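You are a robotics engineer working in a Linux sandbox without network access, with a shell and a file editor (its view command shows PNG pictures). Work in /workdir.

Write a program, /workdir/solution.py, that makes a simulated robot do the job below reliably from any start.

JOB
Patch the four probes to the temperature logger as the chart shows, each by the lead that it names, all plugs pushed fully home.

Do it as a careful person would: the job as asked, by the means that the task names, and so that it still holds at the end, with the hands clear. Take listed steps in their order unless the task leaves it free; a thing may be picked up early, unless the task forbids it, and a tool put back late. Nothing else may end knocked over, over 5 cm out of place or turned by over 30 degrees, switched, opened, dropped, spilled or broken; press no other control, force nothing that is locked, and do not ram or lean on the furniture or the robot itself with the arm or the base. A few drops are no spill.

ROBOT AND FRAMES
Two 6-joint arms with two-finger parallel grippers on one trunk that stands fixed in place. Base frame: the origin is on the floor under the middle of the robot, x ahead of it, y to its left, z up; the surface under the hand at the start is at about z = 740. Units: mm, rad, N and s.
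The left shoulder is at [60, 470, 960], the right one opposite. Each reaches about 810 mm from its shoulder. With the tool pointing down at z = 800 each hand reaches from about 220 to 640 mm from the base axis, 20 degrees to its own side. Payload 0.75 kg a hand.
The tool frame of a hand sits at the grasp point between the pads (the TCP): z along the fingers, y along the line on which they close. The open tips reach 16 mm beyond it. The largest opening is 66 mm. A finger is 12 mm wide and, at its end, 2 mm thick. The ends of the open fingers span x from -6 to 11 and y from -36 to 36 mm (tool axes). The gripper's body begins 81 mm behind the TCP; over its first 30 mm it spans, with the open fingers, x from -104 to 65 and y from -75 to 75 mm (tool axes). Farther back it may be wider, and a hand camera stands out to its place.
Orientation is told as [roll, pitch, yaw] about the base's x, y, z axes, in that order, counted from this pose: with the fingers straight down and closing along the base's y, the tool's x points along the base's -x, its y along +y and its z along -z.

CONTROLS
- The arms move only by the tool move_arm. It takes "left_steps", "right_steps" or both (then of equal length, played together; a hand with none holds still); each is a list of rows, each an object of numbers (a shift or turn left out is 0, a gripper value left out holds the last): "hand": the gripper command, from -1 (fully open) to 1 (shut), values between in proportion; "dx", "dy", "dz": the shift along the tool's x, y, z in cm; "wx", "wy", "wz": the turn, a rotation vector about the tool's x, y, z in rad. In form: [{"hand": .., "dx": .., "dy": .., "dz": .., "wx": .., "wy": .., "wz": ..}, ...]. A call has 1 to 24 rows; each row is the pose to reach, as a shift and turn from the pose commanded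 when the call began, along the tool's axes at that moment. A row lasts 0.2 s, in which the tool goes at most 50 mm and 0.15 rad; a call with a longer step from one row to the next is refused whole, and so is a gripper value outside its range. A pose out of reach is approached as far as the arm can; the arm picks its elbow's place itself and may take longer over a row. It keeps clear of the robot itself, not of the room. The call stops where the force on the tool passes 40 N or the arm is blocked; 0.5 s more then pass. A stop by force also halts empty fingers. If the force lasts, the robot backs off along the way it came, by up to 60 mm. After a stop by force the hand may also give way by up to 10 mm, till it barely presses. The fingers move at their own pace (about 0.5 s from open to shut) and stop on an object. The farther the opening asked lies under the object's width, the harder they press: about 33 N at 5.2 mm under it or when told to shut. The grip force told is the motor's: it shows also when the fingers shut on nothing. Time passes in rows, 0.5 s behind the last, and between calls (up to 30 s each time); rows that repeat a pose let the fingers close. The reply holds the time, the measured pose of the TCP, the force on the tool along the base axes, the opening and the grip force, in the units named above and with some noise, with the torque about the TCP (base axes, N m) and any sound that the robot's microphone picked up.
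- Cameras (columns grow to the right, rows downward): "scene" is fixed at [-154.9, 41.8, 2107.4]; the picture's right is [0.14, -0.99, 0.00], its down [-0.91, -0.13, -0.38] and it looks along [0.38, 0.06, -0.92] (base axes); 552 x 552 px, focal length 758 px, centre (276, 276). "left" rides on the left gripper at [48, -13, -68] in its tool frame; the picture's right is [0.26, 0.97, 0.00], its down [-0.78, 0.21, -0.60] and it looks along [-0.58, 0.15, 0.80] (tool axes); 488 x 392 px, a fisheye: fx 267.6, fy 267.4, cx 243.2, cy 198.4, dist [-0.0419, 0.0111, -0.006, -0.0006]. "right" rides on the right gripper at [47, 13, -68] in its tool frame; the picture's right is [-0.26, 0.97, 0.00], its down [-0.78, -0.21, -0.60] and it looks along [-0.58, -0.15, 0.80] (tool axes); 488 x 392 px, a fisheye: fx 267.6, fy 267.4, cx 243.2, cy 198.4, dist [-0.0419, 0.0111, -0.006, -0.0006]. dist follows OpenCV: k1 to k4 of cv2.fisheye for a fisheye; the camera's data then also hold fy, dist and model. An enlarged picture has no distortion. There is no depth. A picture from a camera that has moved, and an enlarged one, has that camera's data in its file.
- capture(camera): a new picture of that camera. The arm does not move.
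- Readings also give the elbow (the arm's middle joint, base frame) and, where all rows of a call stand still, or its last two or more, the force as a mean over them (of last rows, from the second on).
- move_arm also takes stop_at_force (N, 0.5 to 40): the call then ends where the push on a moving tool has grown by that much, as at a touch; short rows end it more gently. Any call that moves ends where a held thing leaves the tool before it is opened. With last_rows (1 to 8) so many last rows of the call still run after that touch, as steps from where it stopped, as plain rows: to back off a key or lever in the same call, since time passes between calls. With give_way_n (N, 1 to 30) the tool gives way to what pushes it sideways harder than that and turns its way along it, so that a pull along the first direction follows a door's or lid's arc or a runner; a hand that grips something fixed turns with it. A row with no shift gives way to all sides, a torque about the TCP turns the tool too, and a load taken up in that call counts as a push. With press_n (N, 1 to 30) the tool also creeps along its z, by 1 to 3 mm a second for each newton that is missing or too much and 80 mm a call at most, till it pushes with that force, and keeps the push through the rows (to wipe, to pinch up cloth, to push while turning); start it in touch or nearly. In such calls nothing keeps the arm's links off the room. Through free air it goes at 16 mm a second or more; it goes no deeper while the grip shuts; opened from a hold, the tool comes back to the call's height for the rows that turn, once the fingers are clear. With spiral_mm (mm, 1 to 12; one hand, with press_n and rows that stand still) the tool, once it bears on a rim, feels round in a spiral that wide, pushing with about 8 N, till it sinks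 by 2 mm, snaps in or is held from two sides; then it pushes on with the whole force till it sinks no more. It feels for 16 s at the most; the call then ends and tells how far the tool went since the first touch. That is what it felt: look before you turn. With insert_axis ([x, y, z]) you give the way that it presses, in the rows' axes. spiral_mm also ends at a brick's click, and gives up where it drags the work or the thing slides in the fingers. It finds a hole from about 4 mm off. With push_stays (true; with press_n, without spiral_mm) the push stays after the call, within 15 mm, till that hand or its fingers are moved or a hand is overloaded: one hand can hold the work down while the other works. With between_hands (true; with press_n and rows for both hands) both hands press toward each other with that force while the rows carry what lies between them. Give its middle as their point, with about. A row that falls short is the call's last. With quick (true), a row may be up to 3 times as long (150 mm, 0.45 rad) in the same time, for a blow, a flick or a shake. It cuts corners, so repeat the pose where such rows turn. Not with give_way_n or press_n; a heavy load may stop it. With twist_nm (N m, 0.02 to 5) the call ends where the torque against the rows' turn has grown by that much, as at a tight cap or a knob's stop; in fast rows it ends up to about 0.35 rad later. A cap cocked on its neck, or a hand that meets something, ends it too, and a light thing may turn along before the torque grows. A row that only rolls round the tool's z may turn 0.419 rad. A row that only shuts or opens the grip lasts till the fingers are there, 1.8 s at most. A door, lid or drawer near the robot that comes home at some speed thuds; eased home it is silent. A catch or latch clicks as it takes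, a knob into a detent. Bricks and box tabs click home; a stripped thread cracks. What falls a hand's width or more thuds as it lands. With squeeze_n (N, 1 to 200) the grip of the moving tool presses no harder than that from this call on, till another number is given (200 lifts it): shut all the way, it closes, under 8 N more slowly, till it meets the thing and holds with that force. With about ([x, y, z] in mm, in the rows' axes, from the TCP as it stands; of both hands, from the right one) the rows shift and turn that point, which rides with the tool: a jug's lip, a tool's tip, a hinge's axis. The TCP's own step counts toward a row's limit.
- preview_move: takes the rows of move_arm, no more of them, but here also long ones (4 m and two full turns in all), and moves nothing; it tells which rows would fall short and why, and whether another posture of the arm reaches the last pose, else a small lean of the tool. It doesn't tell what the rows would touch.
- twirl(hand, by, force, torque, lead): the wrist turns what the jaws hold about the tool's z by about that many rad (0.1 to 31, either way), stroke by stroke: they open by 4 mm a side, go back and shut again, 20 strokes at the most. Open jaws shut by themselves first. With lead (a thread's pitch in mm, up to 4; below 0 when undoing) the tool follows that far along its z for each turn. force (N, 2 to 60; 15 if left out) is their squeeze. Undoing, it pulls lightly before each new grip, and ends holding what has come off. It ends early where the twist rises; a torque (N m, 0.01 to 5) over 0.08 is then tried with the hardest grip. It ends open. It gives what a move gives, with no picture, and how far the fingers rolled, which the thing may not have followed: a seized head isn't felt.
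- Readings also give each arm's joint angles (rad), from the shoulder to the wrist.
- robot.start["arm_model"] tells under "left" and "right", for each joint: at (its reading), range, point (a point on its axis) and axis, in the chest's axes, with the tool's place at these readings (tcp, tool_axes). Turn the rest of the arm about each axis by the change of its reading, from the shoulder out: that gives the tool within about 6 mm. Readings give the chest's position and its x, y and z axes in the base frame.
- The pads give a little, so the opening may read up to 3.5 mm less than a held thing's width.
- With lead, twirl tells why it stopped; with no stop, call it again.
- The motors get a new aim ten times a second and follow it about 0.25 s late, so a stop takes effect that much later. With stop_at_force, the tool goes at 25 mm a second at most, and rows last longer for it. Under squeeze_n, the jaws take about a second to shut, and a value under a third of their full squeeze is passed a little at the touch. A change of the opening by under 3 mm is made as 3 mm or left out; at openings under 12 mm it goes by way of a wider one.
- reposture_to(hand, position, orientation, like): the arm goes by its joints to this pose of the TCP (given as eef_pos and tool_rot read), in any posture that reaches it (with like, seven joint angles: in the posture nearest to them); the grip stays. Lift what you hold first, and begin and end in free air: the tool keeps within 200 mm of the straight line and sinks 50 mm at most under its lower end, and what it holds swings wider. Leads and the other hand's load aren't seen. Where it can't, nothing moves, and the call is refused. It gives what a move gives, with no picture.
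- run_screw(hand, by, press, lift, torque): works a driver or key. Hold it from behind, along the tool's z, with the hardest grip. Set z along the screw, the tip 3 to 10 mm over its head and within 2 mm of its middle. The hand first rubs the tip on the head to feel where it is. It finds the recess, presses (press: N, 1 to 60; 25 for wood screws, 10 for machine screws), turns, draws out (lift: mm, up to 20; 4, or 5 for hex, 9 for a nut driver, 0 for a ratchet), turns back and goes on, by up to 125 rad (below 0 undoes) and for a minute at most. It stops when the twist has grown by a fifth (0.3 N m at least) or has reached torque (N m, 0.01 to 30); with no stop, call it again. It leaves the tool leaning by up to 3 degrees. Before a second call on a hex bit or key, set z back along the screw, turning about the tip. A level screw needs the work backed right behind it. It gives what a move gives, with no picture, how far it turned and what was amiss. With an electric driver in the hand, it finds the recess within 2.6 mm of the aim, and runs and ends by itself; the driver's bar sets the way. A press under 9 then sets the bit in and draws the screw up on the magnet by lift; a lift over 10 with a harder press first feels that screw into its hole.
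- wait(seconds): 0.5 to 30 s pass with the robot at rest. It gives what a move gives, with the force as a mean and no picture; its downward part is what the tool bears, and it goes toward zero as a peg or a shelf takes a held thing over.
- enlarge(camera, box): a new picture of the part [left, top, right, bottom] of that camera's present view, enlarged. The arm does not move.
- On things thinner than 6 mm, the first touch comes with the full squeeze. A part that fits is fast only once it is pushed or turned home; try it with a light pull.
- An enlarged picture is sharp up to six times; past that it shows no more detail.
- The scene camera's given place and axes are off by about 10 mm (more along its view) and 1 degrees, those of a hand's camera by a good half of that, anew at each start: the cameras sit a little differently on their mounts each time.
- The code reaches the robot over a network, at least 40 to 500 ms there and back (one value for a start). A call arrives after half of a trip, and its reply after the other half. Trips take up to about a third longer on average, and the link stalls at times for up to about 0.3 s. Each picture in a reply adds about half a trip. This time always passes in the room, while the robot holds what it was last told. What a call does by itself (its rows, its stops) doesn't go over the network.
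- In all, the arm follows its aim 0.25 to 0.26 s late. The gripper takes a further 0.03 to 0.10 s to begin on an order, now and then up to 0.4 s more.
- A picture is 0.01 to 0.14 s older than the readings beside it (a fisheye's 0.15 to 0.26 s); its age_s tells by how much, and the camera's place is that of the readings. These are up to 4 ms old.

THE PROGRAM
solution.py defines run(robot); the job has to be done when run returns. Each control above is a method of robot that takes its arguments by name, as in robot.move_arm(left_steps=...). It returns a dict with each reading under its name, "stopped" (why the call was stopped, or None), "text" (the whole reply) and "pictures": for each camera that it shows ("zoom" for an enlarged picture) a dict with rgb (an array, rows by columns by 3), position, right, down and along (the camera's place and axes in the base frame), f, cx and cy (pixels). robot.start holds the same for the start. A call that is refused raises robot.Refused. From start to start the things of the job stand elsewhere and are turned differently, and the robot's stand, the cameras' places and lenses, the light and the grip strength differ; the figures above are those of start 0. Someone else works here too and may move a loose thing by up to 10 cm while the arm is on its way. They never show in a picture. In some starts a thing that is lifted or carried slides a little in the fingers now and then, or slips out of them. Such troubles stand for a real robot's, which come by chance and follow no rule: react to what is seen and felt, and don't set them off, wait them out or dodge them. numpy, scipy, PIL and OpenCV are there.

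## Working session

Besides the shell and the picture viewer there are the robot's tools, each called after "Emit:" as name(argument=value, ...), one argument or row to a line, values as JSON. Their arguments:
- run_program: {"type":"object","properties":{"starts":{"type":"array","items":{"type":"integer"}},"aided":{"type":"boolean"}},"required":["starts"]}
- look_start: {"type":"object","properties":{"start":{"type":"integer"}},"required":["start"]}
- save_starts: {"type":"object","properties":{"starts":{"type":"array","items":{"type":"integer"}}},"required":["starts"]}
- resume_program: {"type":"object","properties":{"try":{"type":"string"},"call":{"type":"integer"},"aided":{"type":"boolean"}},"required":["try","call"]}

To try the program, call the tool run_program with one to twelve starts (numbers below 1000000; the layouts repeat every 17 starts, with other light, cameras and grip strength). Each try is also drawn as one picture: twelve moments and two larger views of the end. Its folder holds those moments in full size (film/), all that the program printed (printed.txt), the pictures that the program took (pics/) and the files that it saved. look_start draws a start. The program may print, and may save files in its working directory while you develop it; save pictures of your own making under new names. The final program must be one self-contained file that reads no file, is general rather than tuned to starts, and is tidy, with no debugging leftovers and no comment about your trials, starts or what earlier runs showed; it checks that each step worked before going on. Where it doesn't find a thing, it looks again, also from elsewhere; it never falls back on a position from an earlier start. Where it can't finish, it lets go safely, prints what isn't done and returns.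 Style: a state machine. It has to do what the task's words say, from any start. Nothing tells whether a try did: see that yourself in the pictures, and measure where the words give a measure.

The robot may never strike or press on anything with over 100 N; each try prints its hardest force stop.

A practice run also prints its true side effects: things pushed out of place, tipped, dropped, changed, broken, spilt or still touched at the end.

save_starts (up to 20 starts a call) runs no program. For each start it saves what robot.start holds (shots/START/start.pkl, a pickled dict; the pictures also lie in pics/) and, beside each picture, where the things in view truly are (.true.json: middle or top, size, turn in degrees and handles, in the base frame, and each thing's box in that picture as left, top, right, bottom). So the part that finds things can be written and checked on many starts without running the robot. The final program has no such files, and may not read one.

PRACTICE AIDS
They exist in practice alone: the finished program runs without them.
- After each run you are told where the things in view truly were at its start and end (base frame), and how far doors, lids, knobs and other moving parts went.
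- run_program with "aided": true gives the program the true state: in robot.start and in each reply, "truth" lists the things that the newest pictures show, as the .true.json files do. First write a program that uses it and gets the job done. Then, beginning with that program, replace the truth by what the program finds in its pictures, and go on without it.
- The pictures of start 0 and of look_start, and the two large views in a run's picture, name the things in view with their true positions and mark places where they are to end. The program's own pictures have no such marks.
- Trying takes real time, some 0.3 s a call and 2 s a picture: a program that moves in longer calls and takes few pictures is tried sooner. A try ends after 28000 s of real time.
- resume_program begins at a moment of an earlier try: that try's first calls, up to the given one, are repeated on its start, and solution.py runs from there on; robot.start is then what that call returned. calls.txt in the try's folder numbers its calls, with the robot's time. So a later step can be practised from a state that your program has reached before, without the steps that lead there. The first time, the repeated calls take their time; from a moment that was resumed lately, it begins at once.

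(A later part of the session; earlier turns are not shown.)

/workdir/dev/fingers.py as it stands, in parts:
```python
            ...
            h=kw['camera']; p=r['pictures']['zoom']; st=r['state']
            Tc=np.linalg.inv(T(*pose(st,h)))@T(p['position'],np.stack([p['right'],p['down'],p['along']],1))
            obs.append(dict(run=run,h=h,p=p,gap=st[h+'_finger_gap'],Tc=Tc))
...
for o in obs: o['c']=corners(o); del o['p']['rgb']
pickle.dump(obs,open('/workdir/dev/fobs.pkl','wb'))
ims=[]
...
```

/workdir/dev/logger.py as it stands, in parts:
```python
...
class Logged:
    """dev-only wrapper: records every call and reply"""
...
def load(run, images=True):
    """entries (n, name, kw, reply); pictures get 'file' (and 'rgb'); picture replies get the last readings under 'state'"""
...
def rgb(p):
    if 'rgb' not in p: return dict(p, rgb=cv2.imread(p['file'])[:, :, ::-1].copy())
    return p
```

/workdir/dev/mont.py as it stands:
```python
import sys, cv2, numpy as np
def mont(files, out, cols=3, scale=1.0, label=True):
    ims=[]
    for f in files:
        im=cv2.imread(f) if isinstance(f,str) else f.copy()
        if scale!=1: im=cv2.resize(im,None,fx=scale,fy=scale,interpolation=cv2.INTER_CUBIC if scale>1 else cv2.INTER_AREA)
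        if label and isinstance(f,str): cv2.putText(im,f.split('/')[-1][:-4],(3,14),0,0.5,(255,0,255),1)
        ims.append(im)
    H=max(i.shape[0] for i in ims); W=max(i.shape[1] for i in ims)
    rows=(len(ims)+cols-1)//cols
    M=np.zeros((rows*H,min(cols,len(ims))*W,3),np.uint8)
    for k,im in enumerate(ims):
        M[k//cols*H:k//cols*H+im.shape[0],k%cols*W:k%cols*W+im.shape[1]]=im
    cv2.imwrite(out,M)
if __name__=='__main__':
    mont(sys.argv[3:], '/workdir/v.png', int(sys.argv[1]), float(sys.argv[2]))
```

View /workdir/v.png

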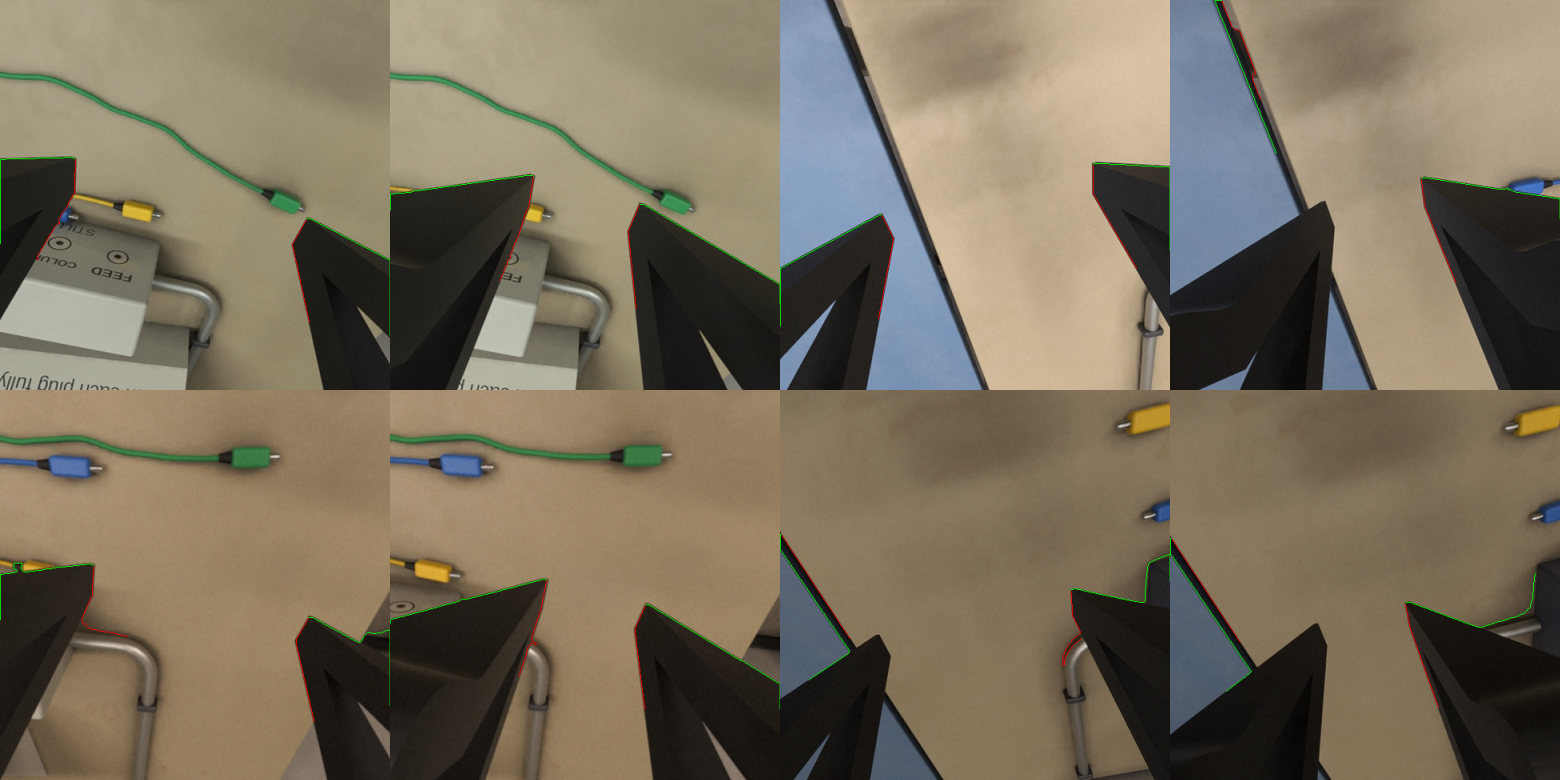

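```bash
cd /workdir; mkdir -p src; cat > src/a_geometry.py <<'EOF'
# --------------------------------------------------------------------------- geometry

X, Y, Z = np.eye(3)


def unit(v):
    v = np.asarray(v, float)
    return v / np.maximum(np.linalg.norm(v, axis=-1, keepdims=True), 1e-9)


def frame(place=(0, 0, 0), axes=np.eye(3)):
    """A pose as a 4 x 4 matrix."""
    pose = np.eye(4)
    pose[:3, :3], pose[:3, 3] = axes, place
    return pose


def turn(rotvec):
    return frame(axes=cv2.Rodrigues(np.asarray(rotvec, float))[0])


def rotvec(pose):
    return Rotation.from_matrix(pose[:3, :3]).as_rotvec()


def nudge(six):
    """The pose that turns by six[:3] and shifts by six[3:]."""
    return frame(six[3:]) @ turn(six[:3])


def apply(pose, points):
    return np.asarray(points, float) @ pose[:3, :3].T + pose[:3, 3]


def gap_between(a, b):
    """Distance and angle between two poses."""
    return norm(a[:3, 3] - b[:3, 3]), norm(rotvec(inv(a) @ b))


def raised(pose, height):
    return frame(height * Z) @ pose


def grid(*ranges):
    return np.stack(np.meshgrid(*ranges, indexing="ij"), -1).reshape(-1, len(ranges))


# --------------------------------------------------------------------------- pictures

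class View:
    """A picture and the pose of its camera; fix corrects that pose in the camera's own axes."""

    def __init__(self, picture, fix=np.eye(4)):
        axes = np.stack([picture[key] for key in ("right", "down", "along")], 1)
        self.pose = frame(picture["position"], Rotation.from_matrix(axes).as_matrix()) @ fix
        self.focal = np.array([picture["f"], picture.get("fy", picture["f"])])
        self.centre = np.array([picture["cx"], picture["cy"]]) - 0.5
        self.dist = picture.get("dist") if picture.get("model") == "fisheye" else None
        self.rgb = np.asarray(picture.get("rgb", np.zeros((1, 1, 3))), np.float32)

    @property
    def eye(self):
        return self.pose[:3, 3]

    def project(self, points):
        local = (np.asarray(points, float) - self.eye) @ self.pose[:3, :3]
        if self.dist is None:
            flat = local[..., :2] / np.maximum(local[..., 2:], 1e-3)
        else:
            radius = np.maximum(norm(local[..., :2], axis=-1, keepdims=True), 1e-9)
            angle = np.minimum(np.arctan2(radius, local[..., 2:]), 1.5)
            bent = angle * (1 + sum(k * angle ** (2 * i + 2) for i, k in enumerate(self.dist)))
            flat = local[..., :2] * bent / radius
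        return flat * self.focal + self.centre

    def rays(self, pixels):
        """Directions through pixels of an enlarged (undistorted) picture."""
        flat = (np.asarray(pixels, float) - self.centre) / self.focal
        return unit(np.concatenate([flat, np.ones_like(flat[..., :1])], -1)) @ self.pose[:3, :3].T

    def holds(self, pixels, margin=1.0):
        size = np.array(self.rgb.shape[1::-1]) - 1
        return np.all((pixels >= margin) & (pixels <= size - margin), -1)


def sample(image, pixels):
    """Bilinear values of a one-channel image."""
    return map_coordinates(image, [pixels[..., 1], pixels[..., 0]], order=1, mode="nearest")


def smooth(image, sigma):
    return cv2.GaussianBlur(np.ascontiguousarray(image, np.float32), (0, 0), sigma)


def edge(start, end, count, towards):
    """Outline samples along a straight edge: points, tangents and the way to its brighter side."""
    start, end = np.asarray(start, float), np.asarray(end, float)
    points = start + np.linspace(0, 1, count)[:, None] * (end - start)
    return np.stack([points, np.tile(unit(end - start), (count, 1)), np.tile(towards, (count, 1))], 1)


def project_outline(view, pose, outline):
    """Pixels of an outline, and there the unit normals that point to its brighter side."""
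    points, tangents, towards = outline[:, 0], outline[:, 1], outline[:, 2]
    pixels, ahead, beside = view.project(apply(pose, [points, points + 0.1 * tangents, points + 0.1 * towards]))
    normals = unit((ahead - pixels)[:, ::-1] * [1, -1])
    return pixels, normals * np.sign(np.sum(normals * (beside - pixels), 1))[:, None]


def find_edges(image, pixels, normals, reach):
    """Along each normal, the offset to the best rising edge and its steepness."""
    steps = np.arange(-np.ceil(reach) - 1.5, np.ceil(reach) + 1.6, 0.5)
    profile = sample(image, pixels[:, None] + steps[:, None] * normals[:, None])
    slope, steps = profile[:, 2:] - profile[:, :-2], steps[1:-1]
    inner = slope[:, 1:-1]
    peak = (inner >= slope[:, :-2]) & (inner >= slope[:, 2:])
    best = np.argmax(np.where(peak, inner, 0) * np.exp(-0.5 * (steps[1:-1] / reach) ** 2), 1)
    rows = np.arange(len(best))
    before, at, after = (slope[rows, best + k] for k in range(3))
    shift = np.clip(0.5 * (before - after) / np.minimum(before - 2 * at + after, -1e-6), -1, 1)
    return steps[best + 1] + 0.5 * shift, np.where(peak[rows, best], at, 0)


Fit = namedtuple("Fit", "pose found sigma")


def fit_outline(view, image, outline_at, guess, pivot, spread, reaches, start=None, faint=0.25):
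    """Move a model till its outline lies on the image's edges.

    The pose may differ from guess by about spread (turns, then shifts, in the pivot's axes).
    Returns the pose, which outline samples met an edge, and the spread that is left.
    """
    spread = np.asarray(spread, float)
    relative = inv(pivot) @ guess
    offset = np.eye(4) if start is None else inv(pivot) @ start @ inv(relative)
    six = np.r_[rotvec(offset), offset[:3, 3]]
    steps = np.diag([1e-4] * 3 + [1e-2] * 3)
    for reach in reaches:
        pose = pivot @ nudge(six) @ relative
        outline = outline_at(pose)
        pixels, normals = project_outline(view, pose, outline)
        offsets, steepness = find_edges(image, pixels, normals, reach)
        steepness *= view.holds(pixels, 3)
        usable = steepness > max(faint * np.percentile(steepness, 85), 1.0)
        targets = np.sum(pixels * normals, 1) + offsets

        def misses(value):
            moved = apply(pivot @ nudge(value) @ relative, outline[:, 0])
            return np.sum(view.project(moved) * normals, 1) - targets

        for scale in (reach, reach / 2, reach / 3, reach / 3):
            miss = misses(six)
            slopes = np.stack([(misses(six + step) - miss) / step.sum() for step in steps], 1)
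            weights = usable / (1 + (miss / scale) ** 2) ** 2 / (0.8 + 0.4 * reach) ** 2
            normal = slopes.T @ (slopes * weights[:, None]) + np.diag(spread ** -2.0)
            six = six - np.linalg.solve(normal, slopes.T @ (weights * miss) + six / spread ** 2)
    found = usable & (np.abs(misses(six)) < 1.0)
    return Fit(pivot @ nudge(six) @ relative, found, np.sqrt(np.diag(inv(normal))))


def best_shift(view, image, outline, pose, shifts, width):
    """Of some shifts in the base frame, the one that lays the outline on the best edges."""
    _, normals = project_outline(view, pose, outline)
    pixels = view.project(apply(pose, outline[:, 0]) + shifts[:, None])
    soft = smooth(image, 0.6 * width)
    rise = sample(soft, pixels + width * normals) - sample(soft, pixels - width * normals)
    scores = np.mean(np.sign(rise) * np.sqrt(np.abs(rise)) * view.holds(pixels), 1)
    return shifts[np.argmax(scores)]
EOF
cat > src/_head.py <<'EOF'
from collections import namedtuple
from itertools import permutations

import cv2
import numpy as np
from numpy.linalg import inv, norm
from scipy.ndimage import map_coordinates
from scipy.spatial.transform import Rotation
EOF
cat > dev/core.py <<'EOF'
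import glob, sys, os, pickle
sys.path.insert(0,'/workdir/dev')
for _f in ['/workdir/src/_head.py']+sorted(glob.glob('/workdir/src/[a-y]_*.py')):
    exec(compile(open(_f).read(),_f,'exec'))
from logger import load, rgb
from mont import mont
np.set_printoptions(precision=3,suppress=True,linewidth=170)
def read_pose(r,h): return frame(r[h+'_eef_pos'], Rotation.from_euler('xyz', r[h+'_tool_rot']).as_matrix() @ np.diag([-1.,1,-1]))
def draw(view, pose, outline, found=None, im=None, k=1):
    if im is None: im=cv2.resize(view.rgb[:,:,::-1].clip(0,255).astype(np.uint8),None,fx=k,fy=k,interpolation=cv2.INTER_CUBIC)
    px=view.project(apply(pose,outline[:,0]))
    for i,q in enumerate(px):
        if abs(q).max()<5000: cv2.circle(im,tuple((((q+0.5)*k-0.5)*16).astype(int)),10,(0,255,0) if found is None or found[i] else (255,0,255),-1,cv2.LINE_AA,4)
    return im
EOF
cat > dev/fingers2.py <<'EOF'
from core import *
from scipy.optimize import least_squares
obs=pickle.load(open('/workdir/dev/fobs.pkl','rb'))
def model(s,gap):
    xa,xb,t,ox,oy,ix,iy,dg=s; out=[]
    for m in (1,-1):
        M=np.array([1,m,1.]); g=gap/2+dg
        A=np.array([xa,g,16]);B=np.array([xb,g,16]);A2=A+[0,t,0]
        out+=[edge((A2+2*np.array([ox,oy,-1]))*M,(A2+16*np.array([ox,oy,-1]))*M,14,np.array([1,0,1.])),
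              edge((A*.85+B*.15)*M,(A*.15+B*.85)*M,10,np.array([0,-1,1.])*M),
              edge((B+2*np.array([ix,iy,-1]))*M,(B+24*np.array([ix,iy,-1]))*M,14,np.array([-1,-1,0.])*M)]
    return np.concatenate(out)
NOM={h:np.mean([o['Tc'] for o in obs if o['h']==h],0) for h in ('left','right')}
for h in NOM: NOM[h][:3,:3]=Rotation.from_matrix(NOM[h][:3,:3]).as_matrix()
s=np.array([6,-6,1.5,0.3,0.45,-0.2,0,0])
groups={}
for o in obs:
    v=View(rgb(o['p'])); v.pose=NOM[o['h']]; o['v']=v; o['g']=smooth(np.log(v.rgb.max(2)+30)*100,0.7)
    groups.setdefault((o['run'],o['h']),[]).append(o)
keys=list(groups); D={}
for k in keys:
    o=groups[k][0]; r=np.arange(-12,12.1,1.5)
    D[k]=np.r_[0,0,0,best_shift(o['v'],o['g'],model(s,o['gap']),np.eye(4),grid(r,r,r),5)]
for reach in (14,9,6,4,3,2,2):
    for k in keys:
        for o in groups[k]:
            px,n=project_outline(o['v'],nudge(D[k]),model(s,o['gap'])); off,st=find_edges(o['g'],px,n,reach)
            o['n']=n;o['t']=(px*n).sum(1)+off;o['w']=st>0.25*np.percentile(st,85)
    def res(x):
        r=[(x[:8]-[6,-6,1.5,.3,.45,-.2,0,0])/[3,3,1,.3,.3,.3,.1,.5]*0.3]
        for i,k in enumerate(keys):
            d=x[8+6*i:14+6*i]; r.append(d/[.008,.008,.008,4,4,4]*0.3)
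            for o in groups[k]:
                r.append(o['w']*((o['v'].project(apply(nudge(d),model(x[:8],o['gap'])[:,0]))*o['n']).sum(1)-o['t']))
        return np.concatenate(r)
    from scipy.sparse import lil_matrix
    x0=np.r_[s,np.concatenate([D[k] for k in keys])]; m=len(res(x0)); per=(m-8)//len(keys)
    S=lil_matrix((m,len(x0)),dtype=int); S[:,:8]=1
    for i in range(len(keys)): S[8+per*i:8+per*(i+1),8+6*i:14+6*i]=1
    q=least_squares(res,x0,loss='cauchy',f_scale=reach/4,jac_sparsity=S,x_scale='jac',max_nfev=25)
    s=q.x[:8]
    for i,k in enumerate(keys): D[k]=q.x[8+6*i:14+6*i]
    print(reach,s,np.median(abs(q.fun)))
for h in NOM:
    A=np.array([D[k] for k in keys if k[1]==h]); print(h,A.mean(0),A.std(0),abs(A).max(0))
ims=[draw(o['v'],nudge(D[k]),model(s,o['gap']))[120:400] for k in keys[:6] for o in groups[k]]
mont(ims,'/workdir/v.png',4,0.9)
EOF
cd dev; time python3 fingers2.py
```

```text
14 [ 5.689 -4.937  1.274  0.261  0.428 -0.251  0.089 -0.224] 0.4314351300233312
9 [ 5.496 -4.658  1.542  0.255  0.457 -0.272  0.09  -0.197] 0.20428965708735802
6 [ 5.457 -4.595  1.602  0.251  0.454 -0.283  0.091 -0.132] 0.15991063669913785
4 [ 5.43  -4.545  1.677  0.248  0.454 -0.288  0.091 -0.102] 0.13388228669735724
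3 [ 5.424 -4.527  1.726  0.245  0.453 -0.292  0.091 -0.079] 0.12580762876856966
2 [ 5.416 -4.514  1.768  0.244  0.452 -0.295  0.091 -0.067] 0.11936172921207344
2 [ 5.412 -4.5    1.804  0.243  0.451 -0.297  0.092 -0.06 ] 0.11767717748107032
left [ 0.     0.042  0.001  3.008  0.271 -0.11 ] [0.006 0.005 0.007 3.616 3.219 4.688] [ 0.013  0.05   0.016  8.635  5.75  10.306]
right [-0.001  0.042  0.001 -0.622  1.222  2.515] [0.007 0.004 0.005 4.962 3.431 5.064] [ 0.024  0.048  0.014  8.817  5.518 10.573]
real	0m43.866s
user	0m43.383s
sys	0m0.398s
```

View /workdir/v.png

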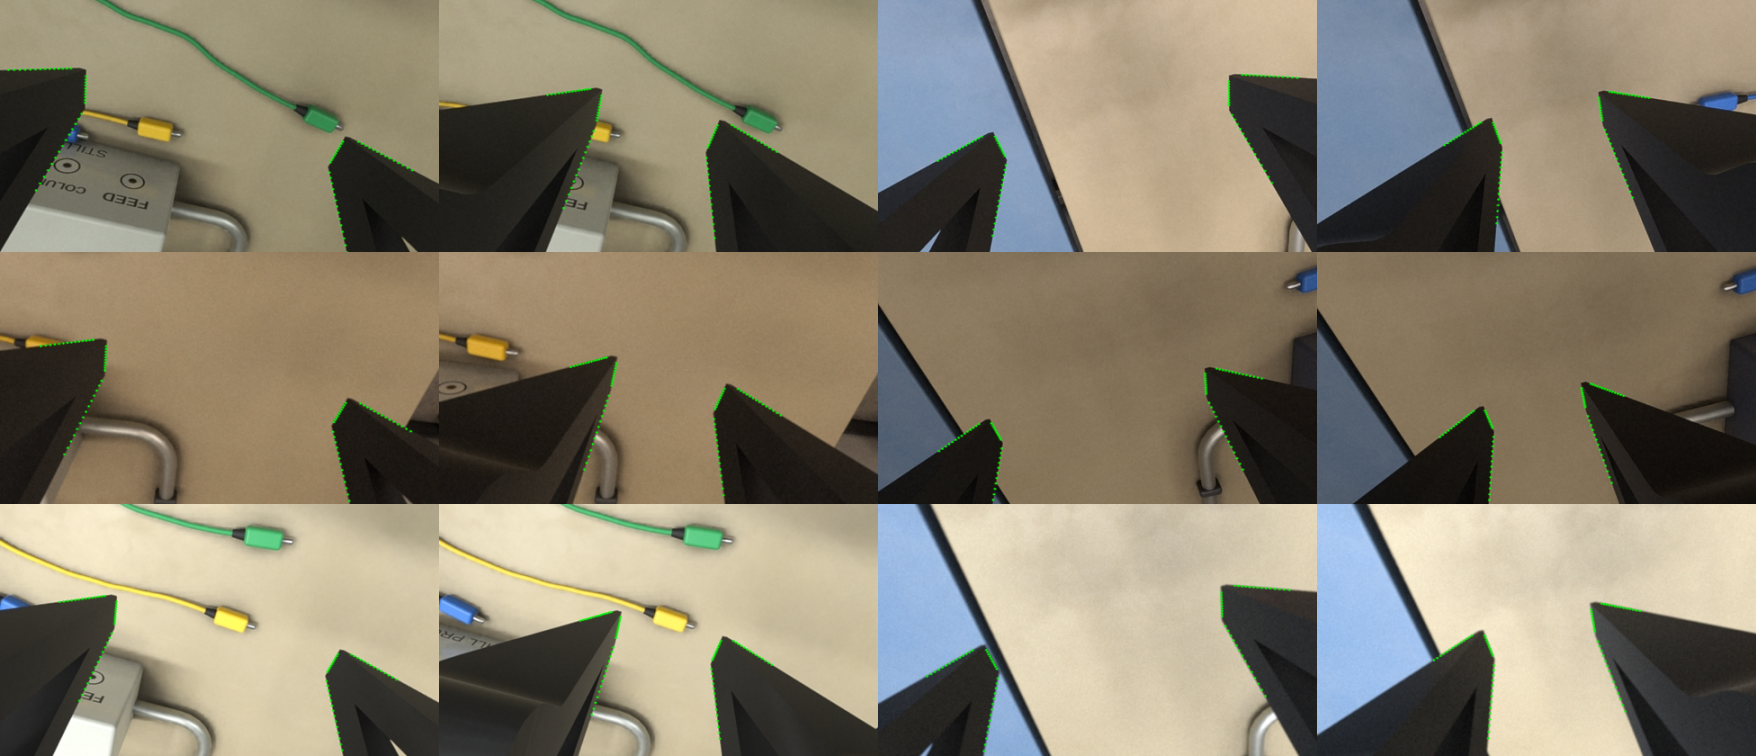

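```bash
cd /workdir/dev; python3 - <<'EOF'
s=open('fingers2.py').read()
s=s.replace("xa,xb,t,ox,oy,ix,iy,dg=s","xa,xb,t,ox,oy,ix,iy,dg,za=s").replace("A=np.array([xa,g,16])","A=np.array([xa,g,za])")
s=s.replace("s=np.array([6,-6,1.5,0.3,0.45,-0.2,0,0])","s=np.array([5.4,-4.5,1.8,0.2,0.45,-0.34,0.09,0,15.6])")
s=s.replace("(x[:8]-[6,-6,1.5,.3,.45,-.2,0,0])/[3,3,1,.3,.3,.3,.1,.5]","(x[:9]-[6,-6,1.5,.3,.45,-.2,0,0,16])/[3,3,1,.3,.3,.3,.1,.5,2]")
s=s.replace("8+6*i:14+6*i","9+6*i:15+6*i").replace("x[:8]","x[:9]").replace("(m-8)","(m-9)").replace("S[:,:8]","S[:,:9]").replace("8+per*i:8+per","9+per*i:9+per")
s=s.replace("for reach in (14,9,6,4,3,2,2):","for reach in (12,7,4,2,2):").replace("max_nfev=25)","max_nfev=15,tr_options=dict(atol=1e-10,btol=1e-10,maxiter=2000))")
s+="\npickle.dump((s,NOM,D),open('/workdir/dev/ffit.pkl','wb'))\n"
open('fingers2.py','w').write(s)
EOF
time python3 fingers2.py
```

```text
12 [ 5.436 -4.396  1.837  0.203  0.437 -0.352  0.097 -0.032 15.96 ] 0.13476542184650953
7 [ 5.438 -4.37   1.893  0.203  0.437 -0.351  0.096 -0.047 15.986] 0.11950176851399874
4 [ 5.437 -4.355  1.923  0.204  0.436 -0.352  0.096 -0.052 15.997] 0.11109756337586418
2 [ 5.437 -4.352  1.927  0.204  0.435 -0.352  0.096 -0.053 16.   ] 0.1078115066345049
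2 [ 5.437 -4.353  1.928  0.204  0.435 -0.352  0.096 -0.053 16.   ] 0.10720058781200237
left [ 0.002 -0.     0.002  3.521  0.308 -0.127] [0.006 0.005 0.007 3.621 3.221 4.694] [ 0.012  0.011  0.017  9.15   5.715 10.316]
right [-0.003 -0.     0.    -0.115  1.186  2.508] [0.007 0.004 0.005 4.965 3.43  5.064] [ 0.025  0.007  0.013  9.327  5.496 10.562]
real	0m20.494s
user	0m20.404s
sys	0m0.234s
```

```bash
cd /workdir; cat > src/b_kinematics.py <<'EOF'
# --------------------------------------------------------------------------- kinematics

DOWN = np.diag([-1.0, 1.0, -1.0])       # the tool's axes with the fingers straight down
MOVING = [0, 1, 3, 4, 5, 6]             # the third of the seven joint readings is a dummy


class Linkage:
    """Forward and inverse kinematics of one arm, from the model that the robot gives."""

    def __init__(self, model, chest):
        self.rest = np.array(model["at"])[MOVING]
        self.limits = np.array(model["range"])[MOVING]
        self.points = apply(chest, model["point"])[MOVING]
        self.axes = unit(np.array(model["axis"])[MOVING] @ chest[:3, :3].T)
        self.tool = chest @ frame(model["tcp"], Rotation.from_matrix(np.transpose(model["tool_axes"])).as_matrix())

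    def forward(self, joints):
        """The tool's pose, and how it turns and shifts with each joint."""
        chain, points, axes = np.eye(4), [], []
        for point, axis, change in zip(self.points, self.axes, joints - self.rest):
            points.append(apply(chain, point))
            axes.append(chain[:3, :3] @ axis)
            link = turn(axis * change)
            link[:3, 3] = point - link[:3, :3] @ point
            chain = chain @ link
        pose = chain @ self.tool
        return pose, np.vstack([np.transpose(axes), np.cross(axes, pose[:3, 3] - points).T])

    def solve(self, pose):
        """Joint angles for a pose with the elbow up and the wrist bent down; None out of reach."""
        shoulder, elbow, wrist = self.points[[1, 2, 4]]
        upper, fore = norm(elbow - shoulder), norm(wrist - elbow)
        reach = apply(pose @ inv(self.tool), wrist) - shoulder
        span = norm(reach)
        if not abs(upper - fore) + 1 < span < upper + fore - 1:
            return None

        def bearing(v):
            return np.arctan2(v[1], v[0])

        def dip(v):
            return np.arctan2(norm(v[:2]), v[2])

        def opposite(a, b, c):
            return np.arccos((a * a + b * b - c * c) / (2 * a * b))

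        joints = self.rest.copy()
        joints[0] += self.axes[0, 2] * (bearing(reach) - bearing(wrist - shoulder))
        for sign, v in ((1, reach), (-1, wrist - shoulder)):
            joints[1] += sign * (dip(v) - opposite(upper, norm(v), fore))
            joints[2] -= sign * opposite(upper, fore, norm(v))
        joints[3:] = 0
        straight, slopes = self.forward(joints)
        roll, bend = slopes[:3, 3], slopes[:3, 4]
        basis = np.stack([np.cross(bend, roll), bend, roll], 1)
        rest = basis.T @ pose[:3, :3] @ straight[:3, :3].T @ basis
        joints[3:] = (np.arctan2(rest[1, 2], rest[0, 2]), np.arccos(np.clip(rest[2, 2], -1, 1)),
                      np.arctan2(rest[2, 1], -rest[2, 0]) * np.sign(slopes[:3, 5] @ roll))
        return joints

    def slack(self, joints):
        """The least angle that any joint has left to the end of its range."""
        return min(np.min(joints - self.limits[:, 0]), np.min(self.limits[:, 1] - joints))
EOF
cd dev; cat > fric.py <<'EOF'
from core import *
L=load('004',images=False); st=L[0][3]
K={h:Linkage(st['arm_model'][h],frame(st['chest position'],np.array(st['chest axes']).T)) for h in ('left','right')}
h='left'; k=K[h]
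cmd=read_pose(st,h); rows=[]
for n,name,kw,r in L[1:]:
    if name=='move_arm' and h+'_steps' in kw:
        s=kw[h+'_steps'][-1]; cmd=cmd@frame(np.array([s['dx'],s['dy'],s['dz']])*10)@turn([s['wx'],s['wy'],s['wz']])
    if name=='wait':
        q=np.array(r[h+'_joint angles'])[MOVING]; P,J=k.forward(q); M=read_pose(r,h)
        tau=J.T@np.r_[np.array(r[h+'_torque'])*1000,r[h+'_ft_force']]/1000
        rows.append(np.r_[k.solve(M)-k.solve(cmd),tau,k.solve(M)-q,P[:3,3]-M[:3,3]])
A=np.array(rows)[8:]
for j in range(6):
    c=np.polyfit(A[:,j],A[:,6+j],1); print(j,'e range',A[:,j].min().round(4),A[:,j].max().round(4),'k',c.round(3),'res',np.std(A[:,6+j]-np.polyval(c,A[:,j])).round(3))
print('ik-q',A[:,12:18].mean(0),A[:,12:18].std(0),'fk',A[:,18:].mean(0))
for h in K:
    print(K[h].solve(read_pose(st,h)),K[h].rest)
    for i in range(3):
        q=K[h].rest+np.random.uniform(-.6,.6,6); print(K[h].solve(K[h].forward(q)[0])-q)
EOF
python3 fric.py
```

```text
0 e range -0.0072 0.0059 k [56.558  0.035] res 0.179
1 e range -0.0081 0.0107 k [62.038  0.07 ] res 0.42
2 e range -0.0108 0.0057 k [207.799   0.784] res 0.497
3 e range 0.0037 0.0167 k [-10.076   0.122] res 0.095
4 e range -0.0081 0.0035 k [-105.767   -0.046] res 0.394
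5 e range -0.0228 -0.0 k [3.355 0.04 ] res 0.036
ik-q [ 0.001  0.    -0.    -0.     0.     0.001] [0.001 0.001 0.001 0.002 0.001 0.003] fk [-0.006  0.23   0.048]
[ 0.671 -0.005  1.414  0.002  1.755  0.668] [ 0.67  -0.006  1.416  0.002  1.753  0.668]
[ 0.  0. -0. -0. -0. -0.]
[-0.  0.  0. -0. -0. -0.]
[-0. -0.  0.  0.  0. -0.]
[0.944 0.466 1.024 0.001 1.676 0.938] [0.944 0.467 1.022 0.001 1.676 0.938]
[ 0. -0.  0. -0. -0. -0.]
[ 0.  0. -0. -0.  0. -0.]
[ 0.  0.  0.  0. -0. -0.]
```

```bash
cd /workdir; cat > src/c_models.py <<'EOF'
# --------------------------------------------------------------------------- the things and their outlines

TABLE_Z = 740.0
TIP_Z = 16.0                            # the fingertips, in the tool frame
FULL_GAP = 66.0
PLUG_HALF = np.array([14.0, 7.0, 7.0])  # a plug's body; its x points along the pin
PLUG_ROUND = 2.0
PIN_LENGTH = 10.0
BOOT_LENGTH = 10.0
PITCH = 56.0                            # from socket to socket
SOCKET_Z = 40.0
RING_RADII = (2.5, 7.5, 9.0)            # the hole, the bright ring and the dark rim round it

# The red, green and blue channels whose difference shows a lead against the white-balanced table.
COLOURS = {"red": (0, 1), "green": (1, 0), "blue": (2, 0), "yellow": (1, 2)}


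def finger_outline(gap):
    """The edges of both fingertips as the hand's camera sees them, in the tool frame."""
    parts = []
    for side in (1, -1):
        flip = np.array([1, side, 1])
        near, far = np.array([5.44, gap / 2, TIP_Z]), np.array([-4.35, gap / 2, TIP_Z])
        outer, inner = np.array([0.204, 0.435, -1]), np.array([-0.352, 0.096, -1])
        corner = near + 1.93 * Y
        parts += [edge((corner + 2 * outer) * flip, (corner + 16 * outer) * flip, 14, X + Z),
                  edge((near - 1.5 * X) * flip, (far + 1.5 * X) * flip, 10, (Z - Y) * flip),
                  edge((far + 2 * inner) * flip, (far + 24 * inner) * flip, 14, (-X - Y) * flip)]
    return np.concatenate(parts)


def behind_fingers(points, eye, gap, margin):
    """Which points (tool frame) the fingers hide from the eye."""
    depths = np.arange(0.0, 72.0, 1.5)
    share = (TIP_Z - depths - eye[2]) / np.maximum(points[:, 2:] - eye[2], 1e-3)
    x, y = (eye[k] + share * (points[:, k:k + 1] - eye[k]) for k in (0, 1))
    inside = ((share < 1) & (x > -4.35 - 0.352 * depths - margin) & (x < 5.44 + 0.3 * depths + margin)
              & (np.abs(y) > gap / 2 - margin) & (np.abs(y) < gap / 2 + 2 + 0.5 * depths + margin))
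    return inside.any(1)


def plug_outline(eye):
    """The silhouette of a plug's rounded body from an eye in the plug's frame."""
    core, parts = PLUG_HALF - PLUG_ROUND, []
    for k, axis in enumerate(np.eye(3)):
        others = [i for i in range(3) if i != k]
        for signs in grid((1, -1), (1, -1)):
            middle = np.zeros(3)
            middle[others] = signs * core[others]
            sight = (eye - middle) * (1 - axis)
            lean = min(PLUG_ROUND / norm(sight), 1.0)
            for way in (1, -1):
                normal = lean * unit(sight) + way * np.sqrt(1 - lean ** 2) * np.cross(axis, unit(sight))
                if np.all(normal[others] * signs >= 0):
                    touch = middle + PLUG_ROUND * normal
                    parts.append(edge(touch - core[k] * axis, touch + core[k] * axis, int(3 * core[k]), -normal))
    return np.concatenate(parts)


def socket_place(index):
    """A socket in its box's frame: x into the face, y to the left, z up, from the middle of the row."""
    return (1.5 - index) * PITCH * Y


def ring_outline(centre, radius, outward, count):
    angles = np.arange(count) * 2 * np.pi / count
    spokes = np.outer(np.cos(angles), Y) + np.outer(np.sin(angles), Z)
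    return np.stack([centre + radius * spokes, np.cross(X, spokes), outward * spokes], 1)


def socket_outline(index, pale_face):
    centre = socket_place(index)
    rings = [ring_outline(centre, RING_RADII[0], 1, 16), ring_outline(centre, RING_RADII[1], -1, 40)]
    return np.concatenate(rings + [ring_outline(centre, RING_RADII[2], 1, 40)] * pale_face)
EOF
cat > dev/build.py <<'EOF'
import glob, sys
# build.py [extra.py]: solution.py = src parts (+ experiment); with "final" the logger is left out
parts=['/workdir/src/_head.py']+sorted(glob.glob('/workdir/src/[a-y]_*.py'))
text='\n\n'.join(open(f).read() for f in parts)
if len(sys.argv)>1 and sys.argv[1]!='final': text+='\n\n'+open(sys.argv[1]).read()
else: text+='\n\n'+open('/workdir/src/z_run.py').read()
if sys.argv[1:]!=['final']:
    text+='''

import sys; sys.path.insert(0,'/workdir/dev')
from logger import Logged
np.set_printoptions(precision=3,suppress=True,linewidth=170)
_run=run
def run(robot): _run(Logged(robot))
'''
open('/workdir/solution.py','w').write(text)
compile(text,'solution.py','exec')
EOF
cat > dev/exp1.py <<'EOF'
def read_pose(r,h): return frame(r[h+'_eef_pos'], Rotation.from_euler('xyz', r[h+'_tool_rot']).as_matrix() @ DOWN)
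def P(p,yaw=0,tilt=0,roll=0): return frame(p)@turn([0,0,yaw])@turn([roll,0,0])@turn([0,-tilt,0])@frame(axes=DOWN)
def run(robot):
    r=robot.start; cmd={h:read_pose(r,h) for h in ('left','right')}
    def go(h,T,hand=None,step=40):
        d=inv(cmd[h])@T; w=rotvec(d); n=max(1,int(np.ceil(max(norm(d[:3,3])/step,norm(w)/0.14))))
        rows=[dict(zip(('dx','dy','dz','wx','wy','wz'),map(float,np.r_[d[:3,3]/10,w]*min(1,i/n)))) for i in range(1,n+3)]
        if hand is not None:
            for x in rows: x['hand']=hand
        q=robot.move_arm(**{h+'_steps':rows}); cmd[h]=T
        if q['stopped']: print(q['stopped'])
    h='left'
    go('right',P([330,-300,1000]))
    go(h,P([330,400,960])); robot.enlarge(camera=h,box=[130,70,360,250])
    # green plug from several sides
    for yaw,tilt,dz,off in ((1.45,.35,50,(0,0)),(1.45,.35,20,(0,0)),(1.45,0,20,(0,0)),(0.7,.2,30,(0,0)),(0,.2,30,(0,0)),(0,0.5,30,(0,0)),(-0.7,.2,30,(0,0))):
        go(h,P([396,504,762+dz],yaw,tilt)); robot.wait(seconds=.5)
        robot.enlarge(camera=h,box=[175,70,315,200])
    go(h,P([380,400,880],0,.2))
    for p,tilt in (((380,290,830),.35),((420,300,810),.35),((440,304,795),.35),((430,250,810),.6)):
        go(h,P(p,0,tilt)); robot.wait(seconds=.5)
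        robot.enlarge(camera=h,box=[90,50,400,300]); robot.enlarge(camera=h,box=[185,110,305,230])
    robot.enlarge(camera=h,box=[10,10,150,150])
    go(h,P([330,400,960]))
    h='right'
    for p,tilt in (((330,-150,900),.35),((370,-40,830),.45),((410,-70,810),.45),((440,-99,795),.35)):
        go(h,P(p,0,tilt)); robot.wait(seconds=.5)
        robot.enlarge(camera=h,box=[90,50,400,300]); robot.enlarge(camera=h,box=[185,110,305,230])
EOF
python3 dev/build.py dev/exp1.py
```

```text
(no output)
```

Emit:
run_program(
  starts=[0],
  aided=true,
)

```text
start 0: the program ran to its end; ended at 56 s after 59 calls; force stops 0; side effects: none; picture: runs/007_start0/film.png
truly, at the start (base frame, mm): yellow lead middle [466.0, 97.0, 744.0]; yellow plug middle [449.0, 367.0, 747.0], turned -80.0 degrees; yellow plug middle [476.0, -172.0, 747.0], turned 49.0 degrees; red lead middle [267.0, 88.0, 743.0]; red plug middle [263.0, 357.0, 747.0], turned -158.0 degrees; red plug middle [272.0, -182.0, 747.0], turned -133.0 degrees; blue lead middle [453.0, 17.0, 743.0]; blue plug middle [475.0, 284.0, 747.0], turned -24.0 degrees; blue plug middle [432.0, -250.0, 747.0], turned -84.0 degrees; green lead middle [358.0, 237.0, 743.0]; green plug middle [396.0, 504.0, 747.0], turned -116.0 degrees; green plug middle [321.0, -30.0, 747.0], turned -84.0 degrees
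truly, at the end (base frame, mm): yellow lead middle [466.0, 97.0, 744.0]; yellow plug middle [449.0, 367.0, 747.0], turned -80.0 degrees; yellow plug middle [476.0, -172.0, 747.0], turned 49.0 degrees; red lead middle [267.0, 88.0, 743.0]; red plug middle [263.0, 357.0, 747.0], turned -158.0 degrees; red plug middle [272.0, -182.0, 747.0], turned -133.0 degrees; blue lead middle [453.0, 17.0, 743.0]; blue plug middle [475.0, 284.0, 747.0], turned -24.0 degrees; blue plug middle [432.0, -250.0, 747.0], turned -84.0 degrees; green lead middle [358.0, 237.0, 743.0]; green plug middle [396.0, 504.0, 747.0], turned -116.0 degrees; green plug middle [321.0, -30.0, 747.0], turned -84.0 degrees; patch chart middle [730.0, 271.0, 903.0], turned -83.0 degrees
```

```bash
cd /workdir; python3 - <<'EOF'
import sys; sys.path.insert(0,'dev')
from mont import mont
import glob
z=sorted(glob.glob('runs/007_start0/pics/*_zoom.png'))
print(len(z)); mont([z[i] for i in (1,2,3,4,5,6,7,12,13,15,22,24)],'v.png',4,0.95)
print(open(z[16][:-3]+'json').read(), open(z[15][:-3]+'json').read())
EOF
```

```text
25
{"position": [357.6, 237.1, 839.5], "right": [-0.2246, 0.9667, -0.1227], "down": [0.3815, 0.2032, 0.9018], "along": [0.8967, 0.1557, -0.4144], "f": 250.0, "cx": 535.9, "cy": 535.9, "age_s": 0.201} {"position": [357.6, 237.1, 839.5], "right": [-0.2246, 0.9667, -0.1227], "down": [0.3815, 0.2032, 0.9018], "along": [0.8967, 0.1557, -0.4144], "f": 1022.0, "cx": 236.4, "cy": 361.8, "age_s": 0.198}
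```

View /workdir/v.png

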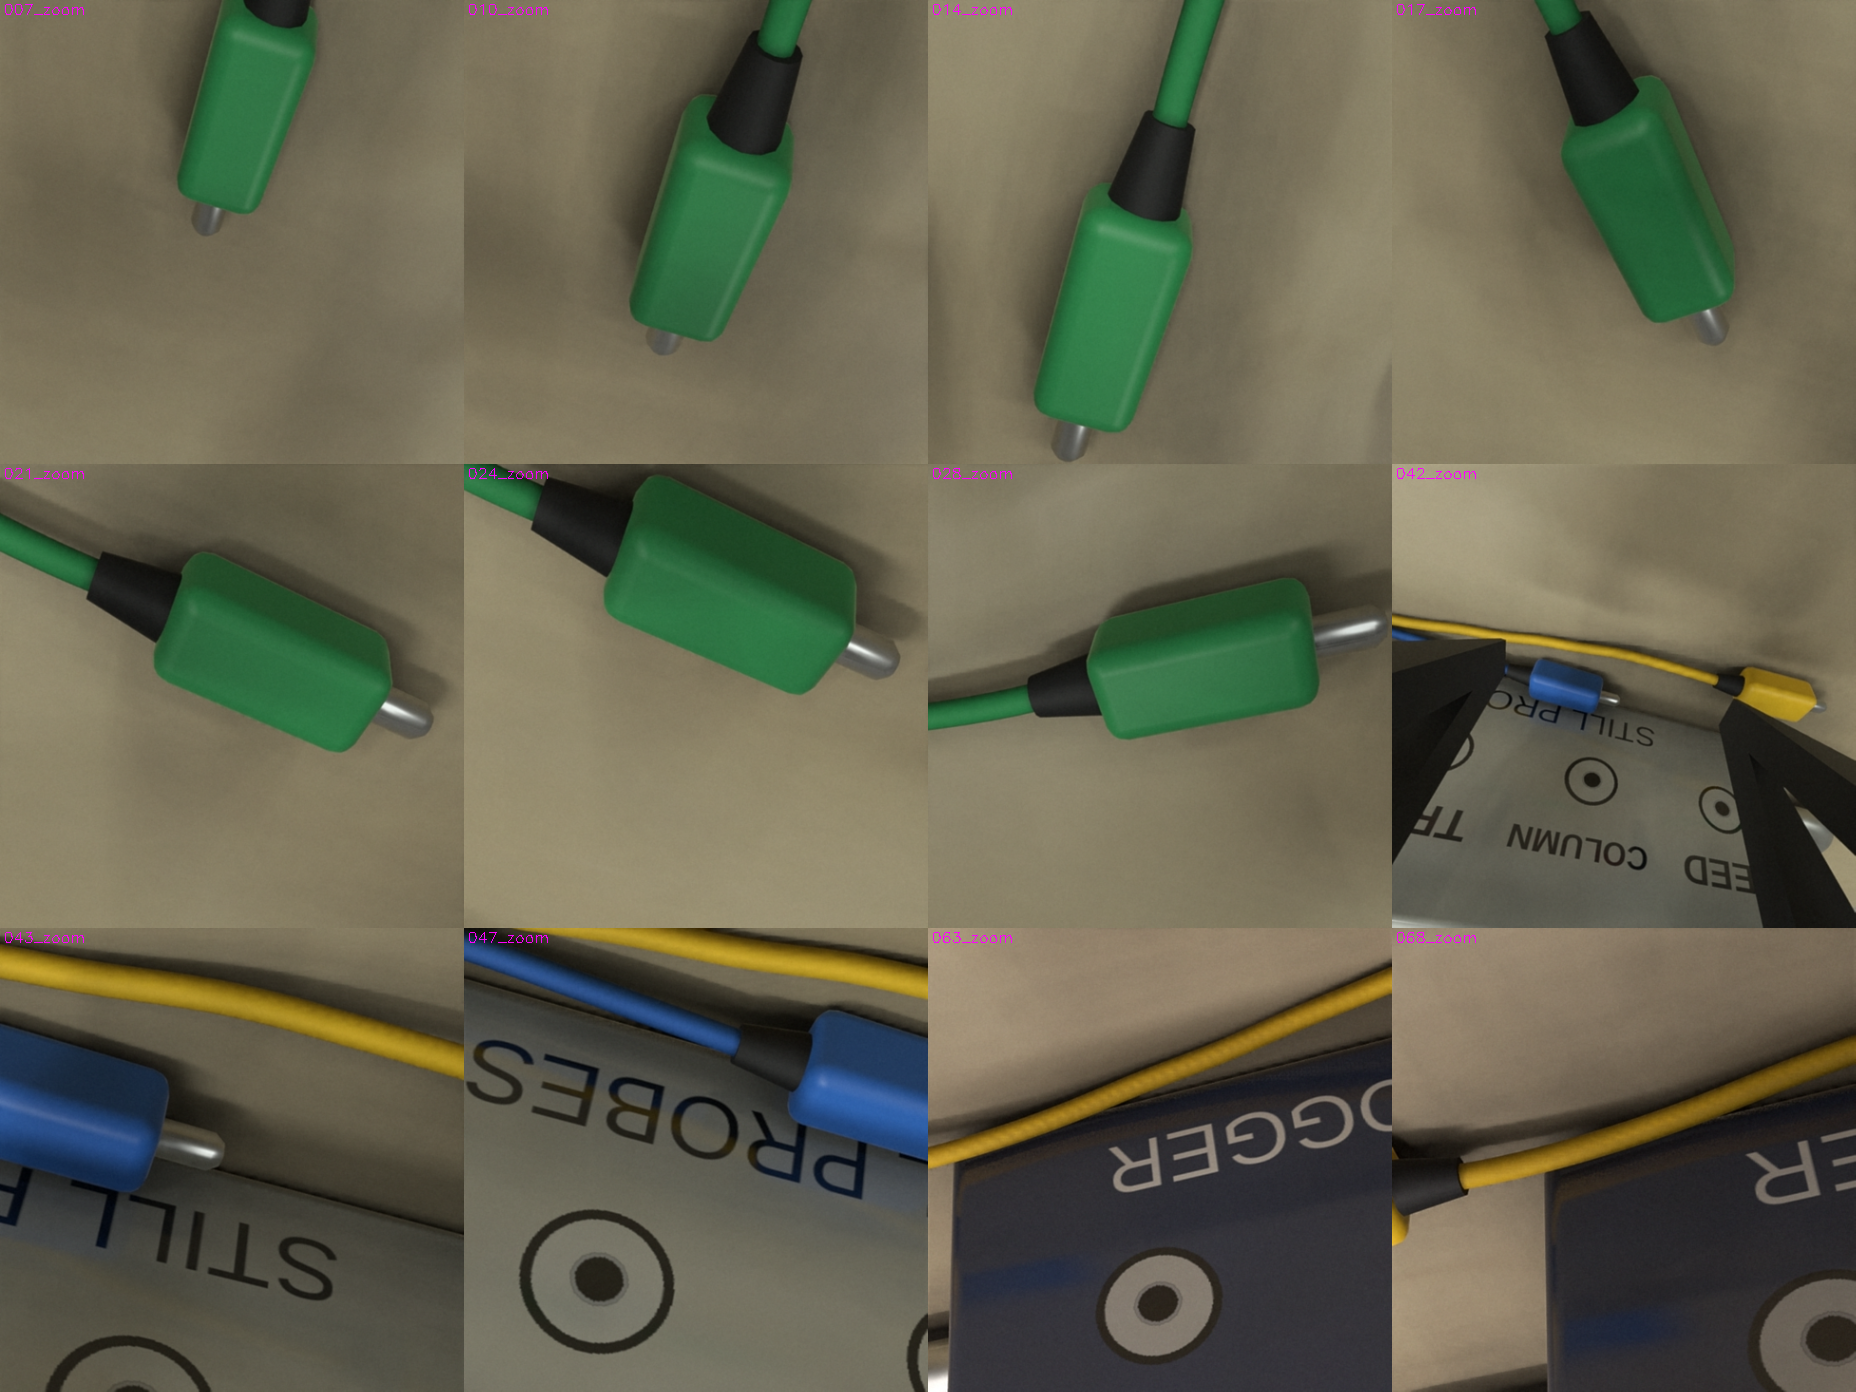

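```bash
cd /workdir/dev; cat > plugcal.py <<'EOF'
from core import *
import core
from scipy.optimize import least_squares
s,NOM,D=pickle.load(open('/workdir/dev/ffit.pkl','rb'))
L=load('007'); Z_=[(kw['camera'],r['pictures']['zoom'],r['state']) for n,name,kw,r in L if name=='enlarge']
fix={h:inv(NOM[h])@inv(nudge(D[('/workdir/runs/005_start0',h)]))@NOM[h] for h in NOM}
print(fix['left'][:3,3])
def feat(v): 
    w=np.median(v.rgb.reshape(-1,3),0); im=v.rgb/w*w.mean(); return smooth(im[...,1]-im[...,0],1.0)
def results(half,rnd,show=False):
    core.PLUG_HALF[:]=half; core.PLUG_ROUND=rnd; tot=[]; ims=[]
    for i in (2,3,4,5,6,7):
        h,p,st=Z_[i]; v=View(p,fix[h]); f=feat(v)
        g=frame([396,504,747])@turn([0,0,1.45]); r=np.arange(-16,16.1,2)
        if i not in init: 
            ol=plug_outline(apply(inv(g),v.eye)); init[i]=frame(best_shift(v,f,ol,g,grid(r,r,r),10))@g
            init[i]=fit_outline(v,f,lambda T:plug_outline(apply(inv(T),v.eye)),init[i],init[i],[.1,.1,.2,8,8,8],(25,14,8,5)).pose
        g=init[i]
        F=fit_outline(v,f,lambda T:plug_outline(apply(inv(T),v.eye)),g,g,[.1,.1,.2,8,8,8],(10,6,4,2,2))
        ol=plug_outline(apply(inv(F.pose),v.eye)); px,n=project_outline(v,F.pose,ol); off,_=find_edges(f,px,n,2)
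        tot.append(np.mean(np.minimum(abs(off),1.5)))
        if show:
            print(i,F.pose[:3,3],np.degrees(Rotation.from_matrix(F.pose[:3,:3]).as_euler('xyz')),F.sigma,F.found.mean())
            im=draw(v,F.pose,ol,F.found)
            for x in np.arange(-28,28.1,2):
                q=v.project(apply(F.pose,[x,0,0])); cv2.circle(im,tuple(q.round().astype(int)),2 if x%10==0 else 1,(0,0,255),-1)
            ims.append(im)
    if show: mont(ims,'/workdir/v.png',3,1.2)
    return np.mean(tot)
init={}
best=min((results([l,7,7],r),l,r) for l in (13.5,14,14.5,15,15.5) for r in (1.5,2,2.5,3))
print(best); results([best[1],7,7],best[2],True)
EOF
python3 plugcal.py
```

```text
[-0.696  4.073  9.941]
(np.float64(0.4241947274035473), 15, 2.5)
2 [397.328 513.289 745.226] [ 3.288 -3.559 80.817] [0.013 0.026 0.006 0.512 0.11  0.617] 0.7698412698412699
3 [396.028 507.713 745.056] [ 1.759  0.167 80.951] [0.009 0.027 0.004 0.219 0.048 0.419] 0.9047619047619048
4 [398.605 508.258 745.311] [ 0.9   -0.358 81.097] [0.011 0.017 0.005 0.189 0.111 0.362] 0.8888888888888888
5 [399.366 503.005 744.497] [-1.462 -1.613 81.542] [0.016 0.019 0.007 0.099 0.066 0.317] 0.8492063492063492
6 [397.593 496.251 751.046] [-20.497  -0.684  81.414] [0.051 0.029 0.008 0.588 0.451 1.829] 0.6111111111111112
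7 [395.287 502.272 751.685] [-12.192   0.945  80.312] [0.049 0.027 0.006 0.701 0.351 2.117] 0.6428571428571429
```

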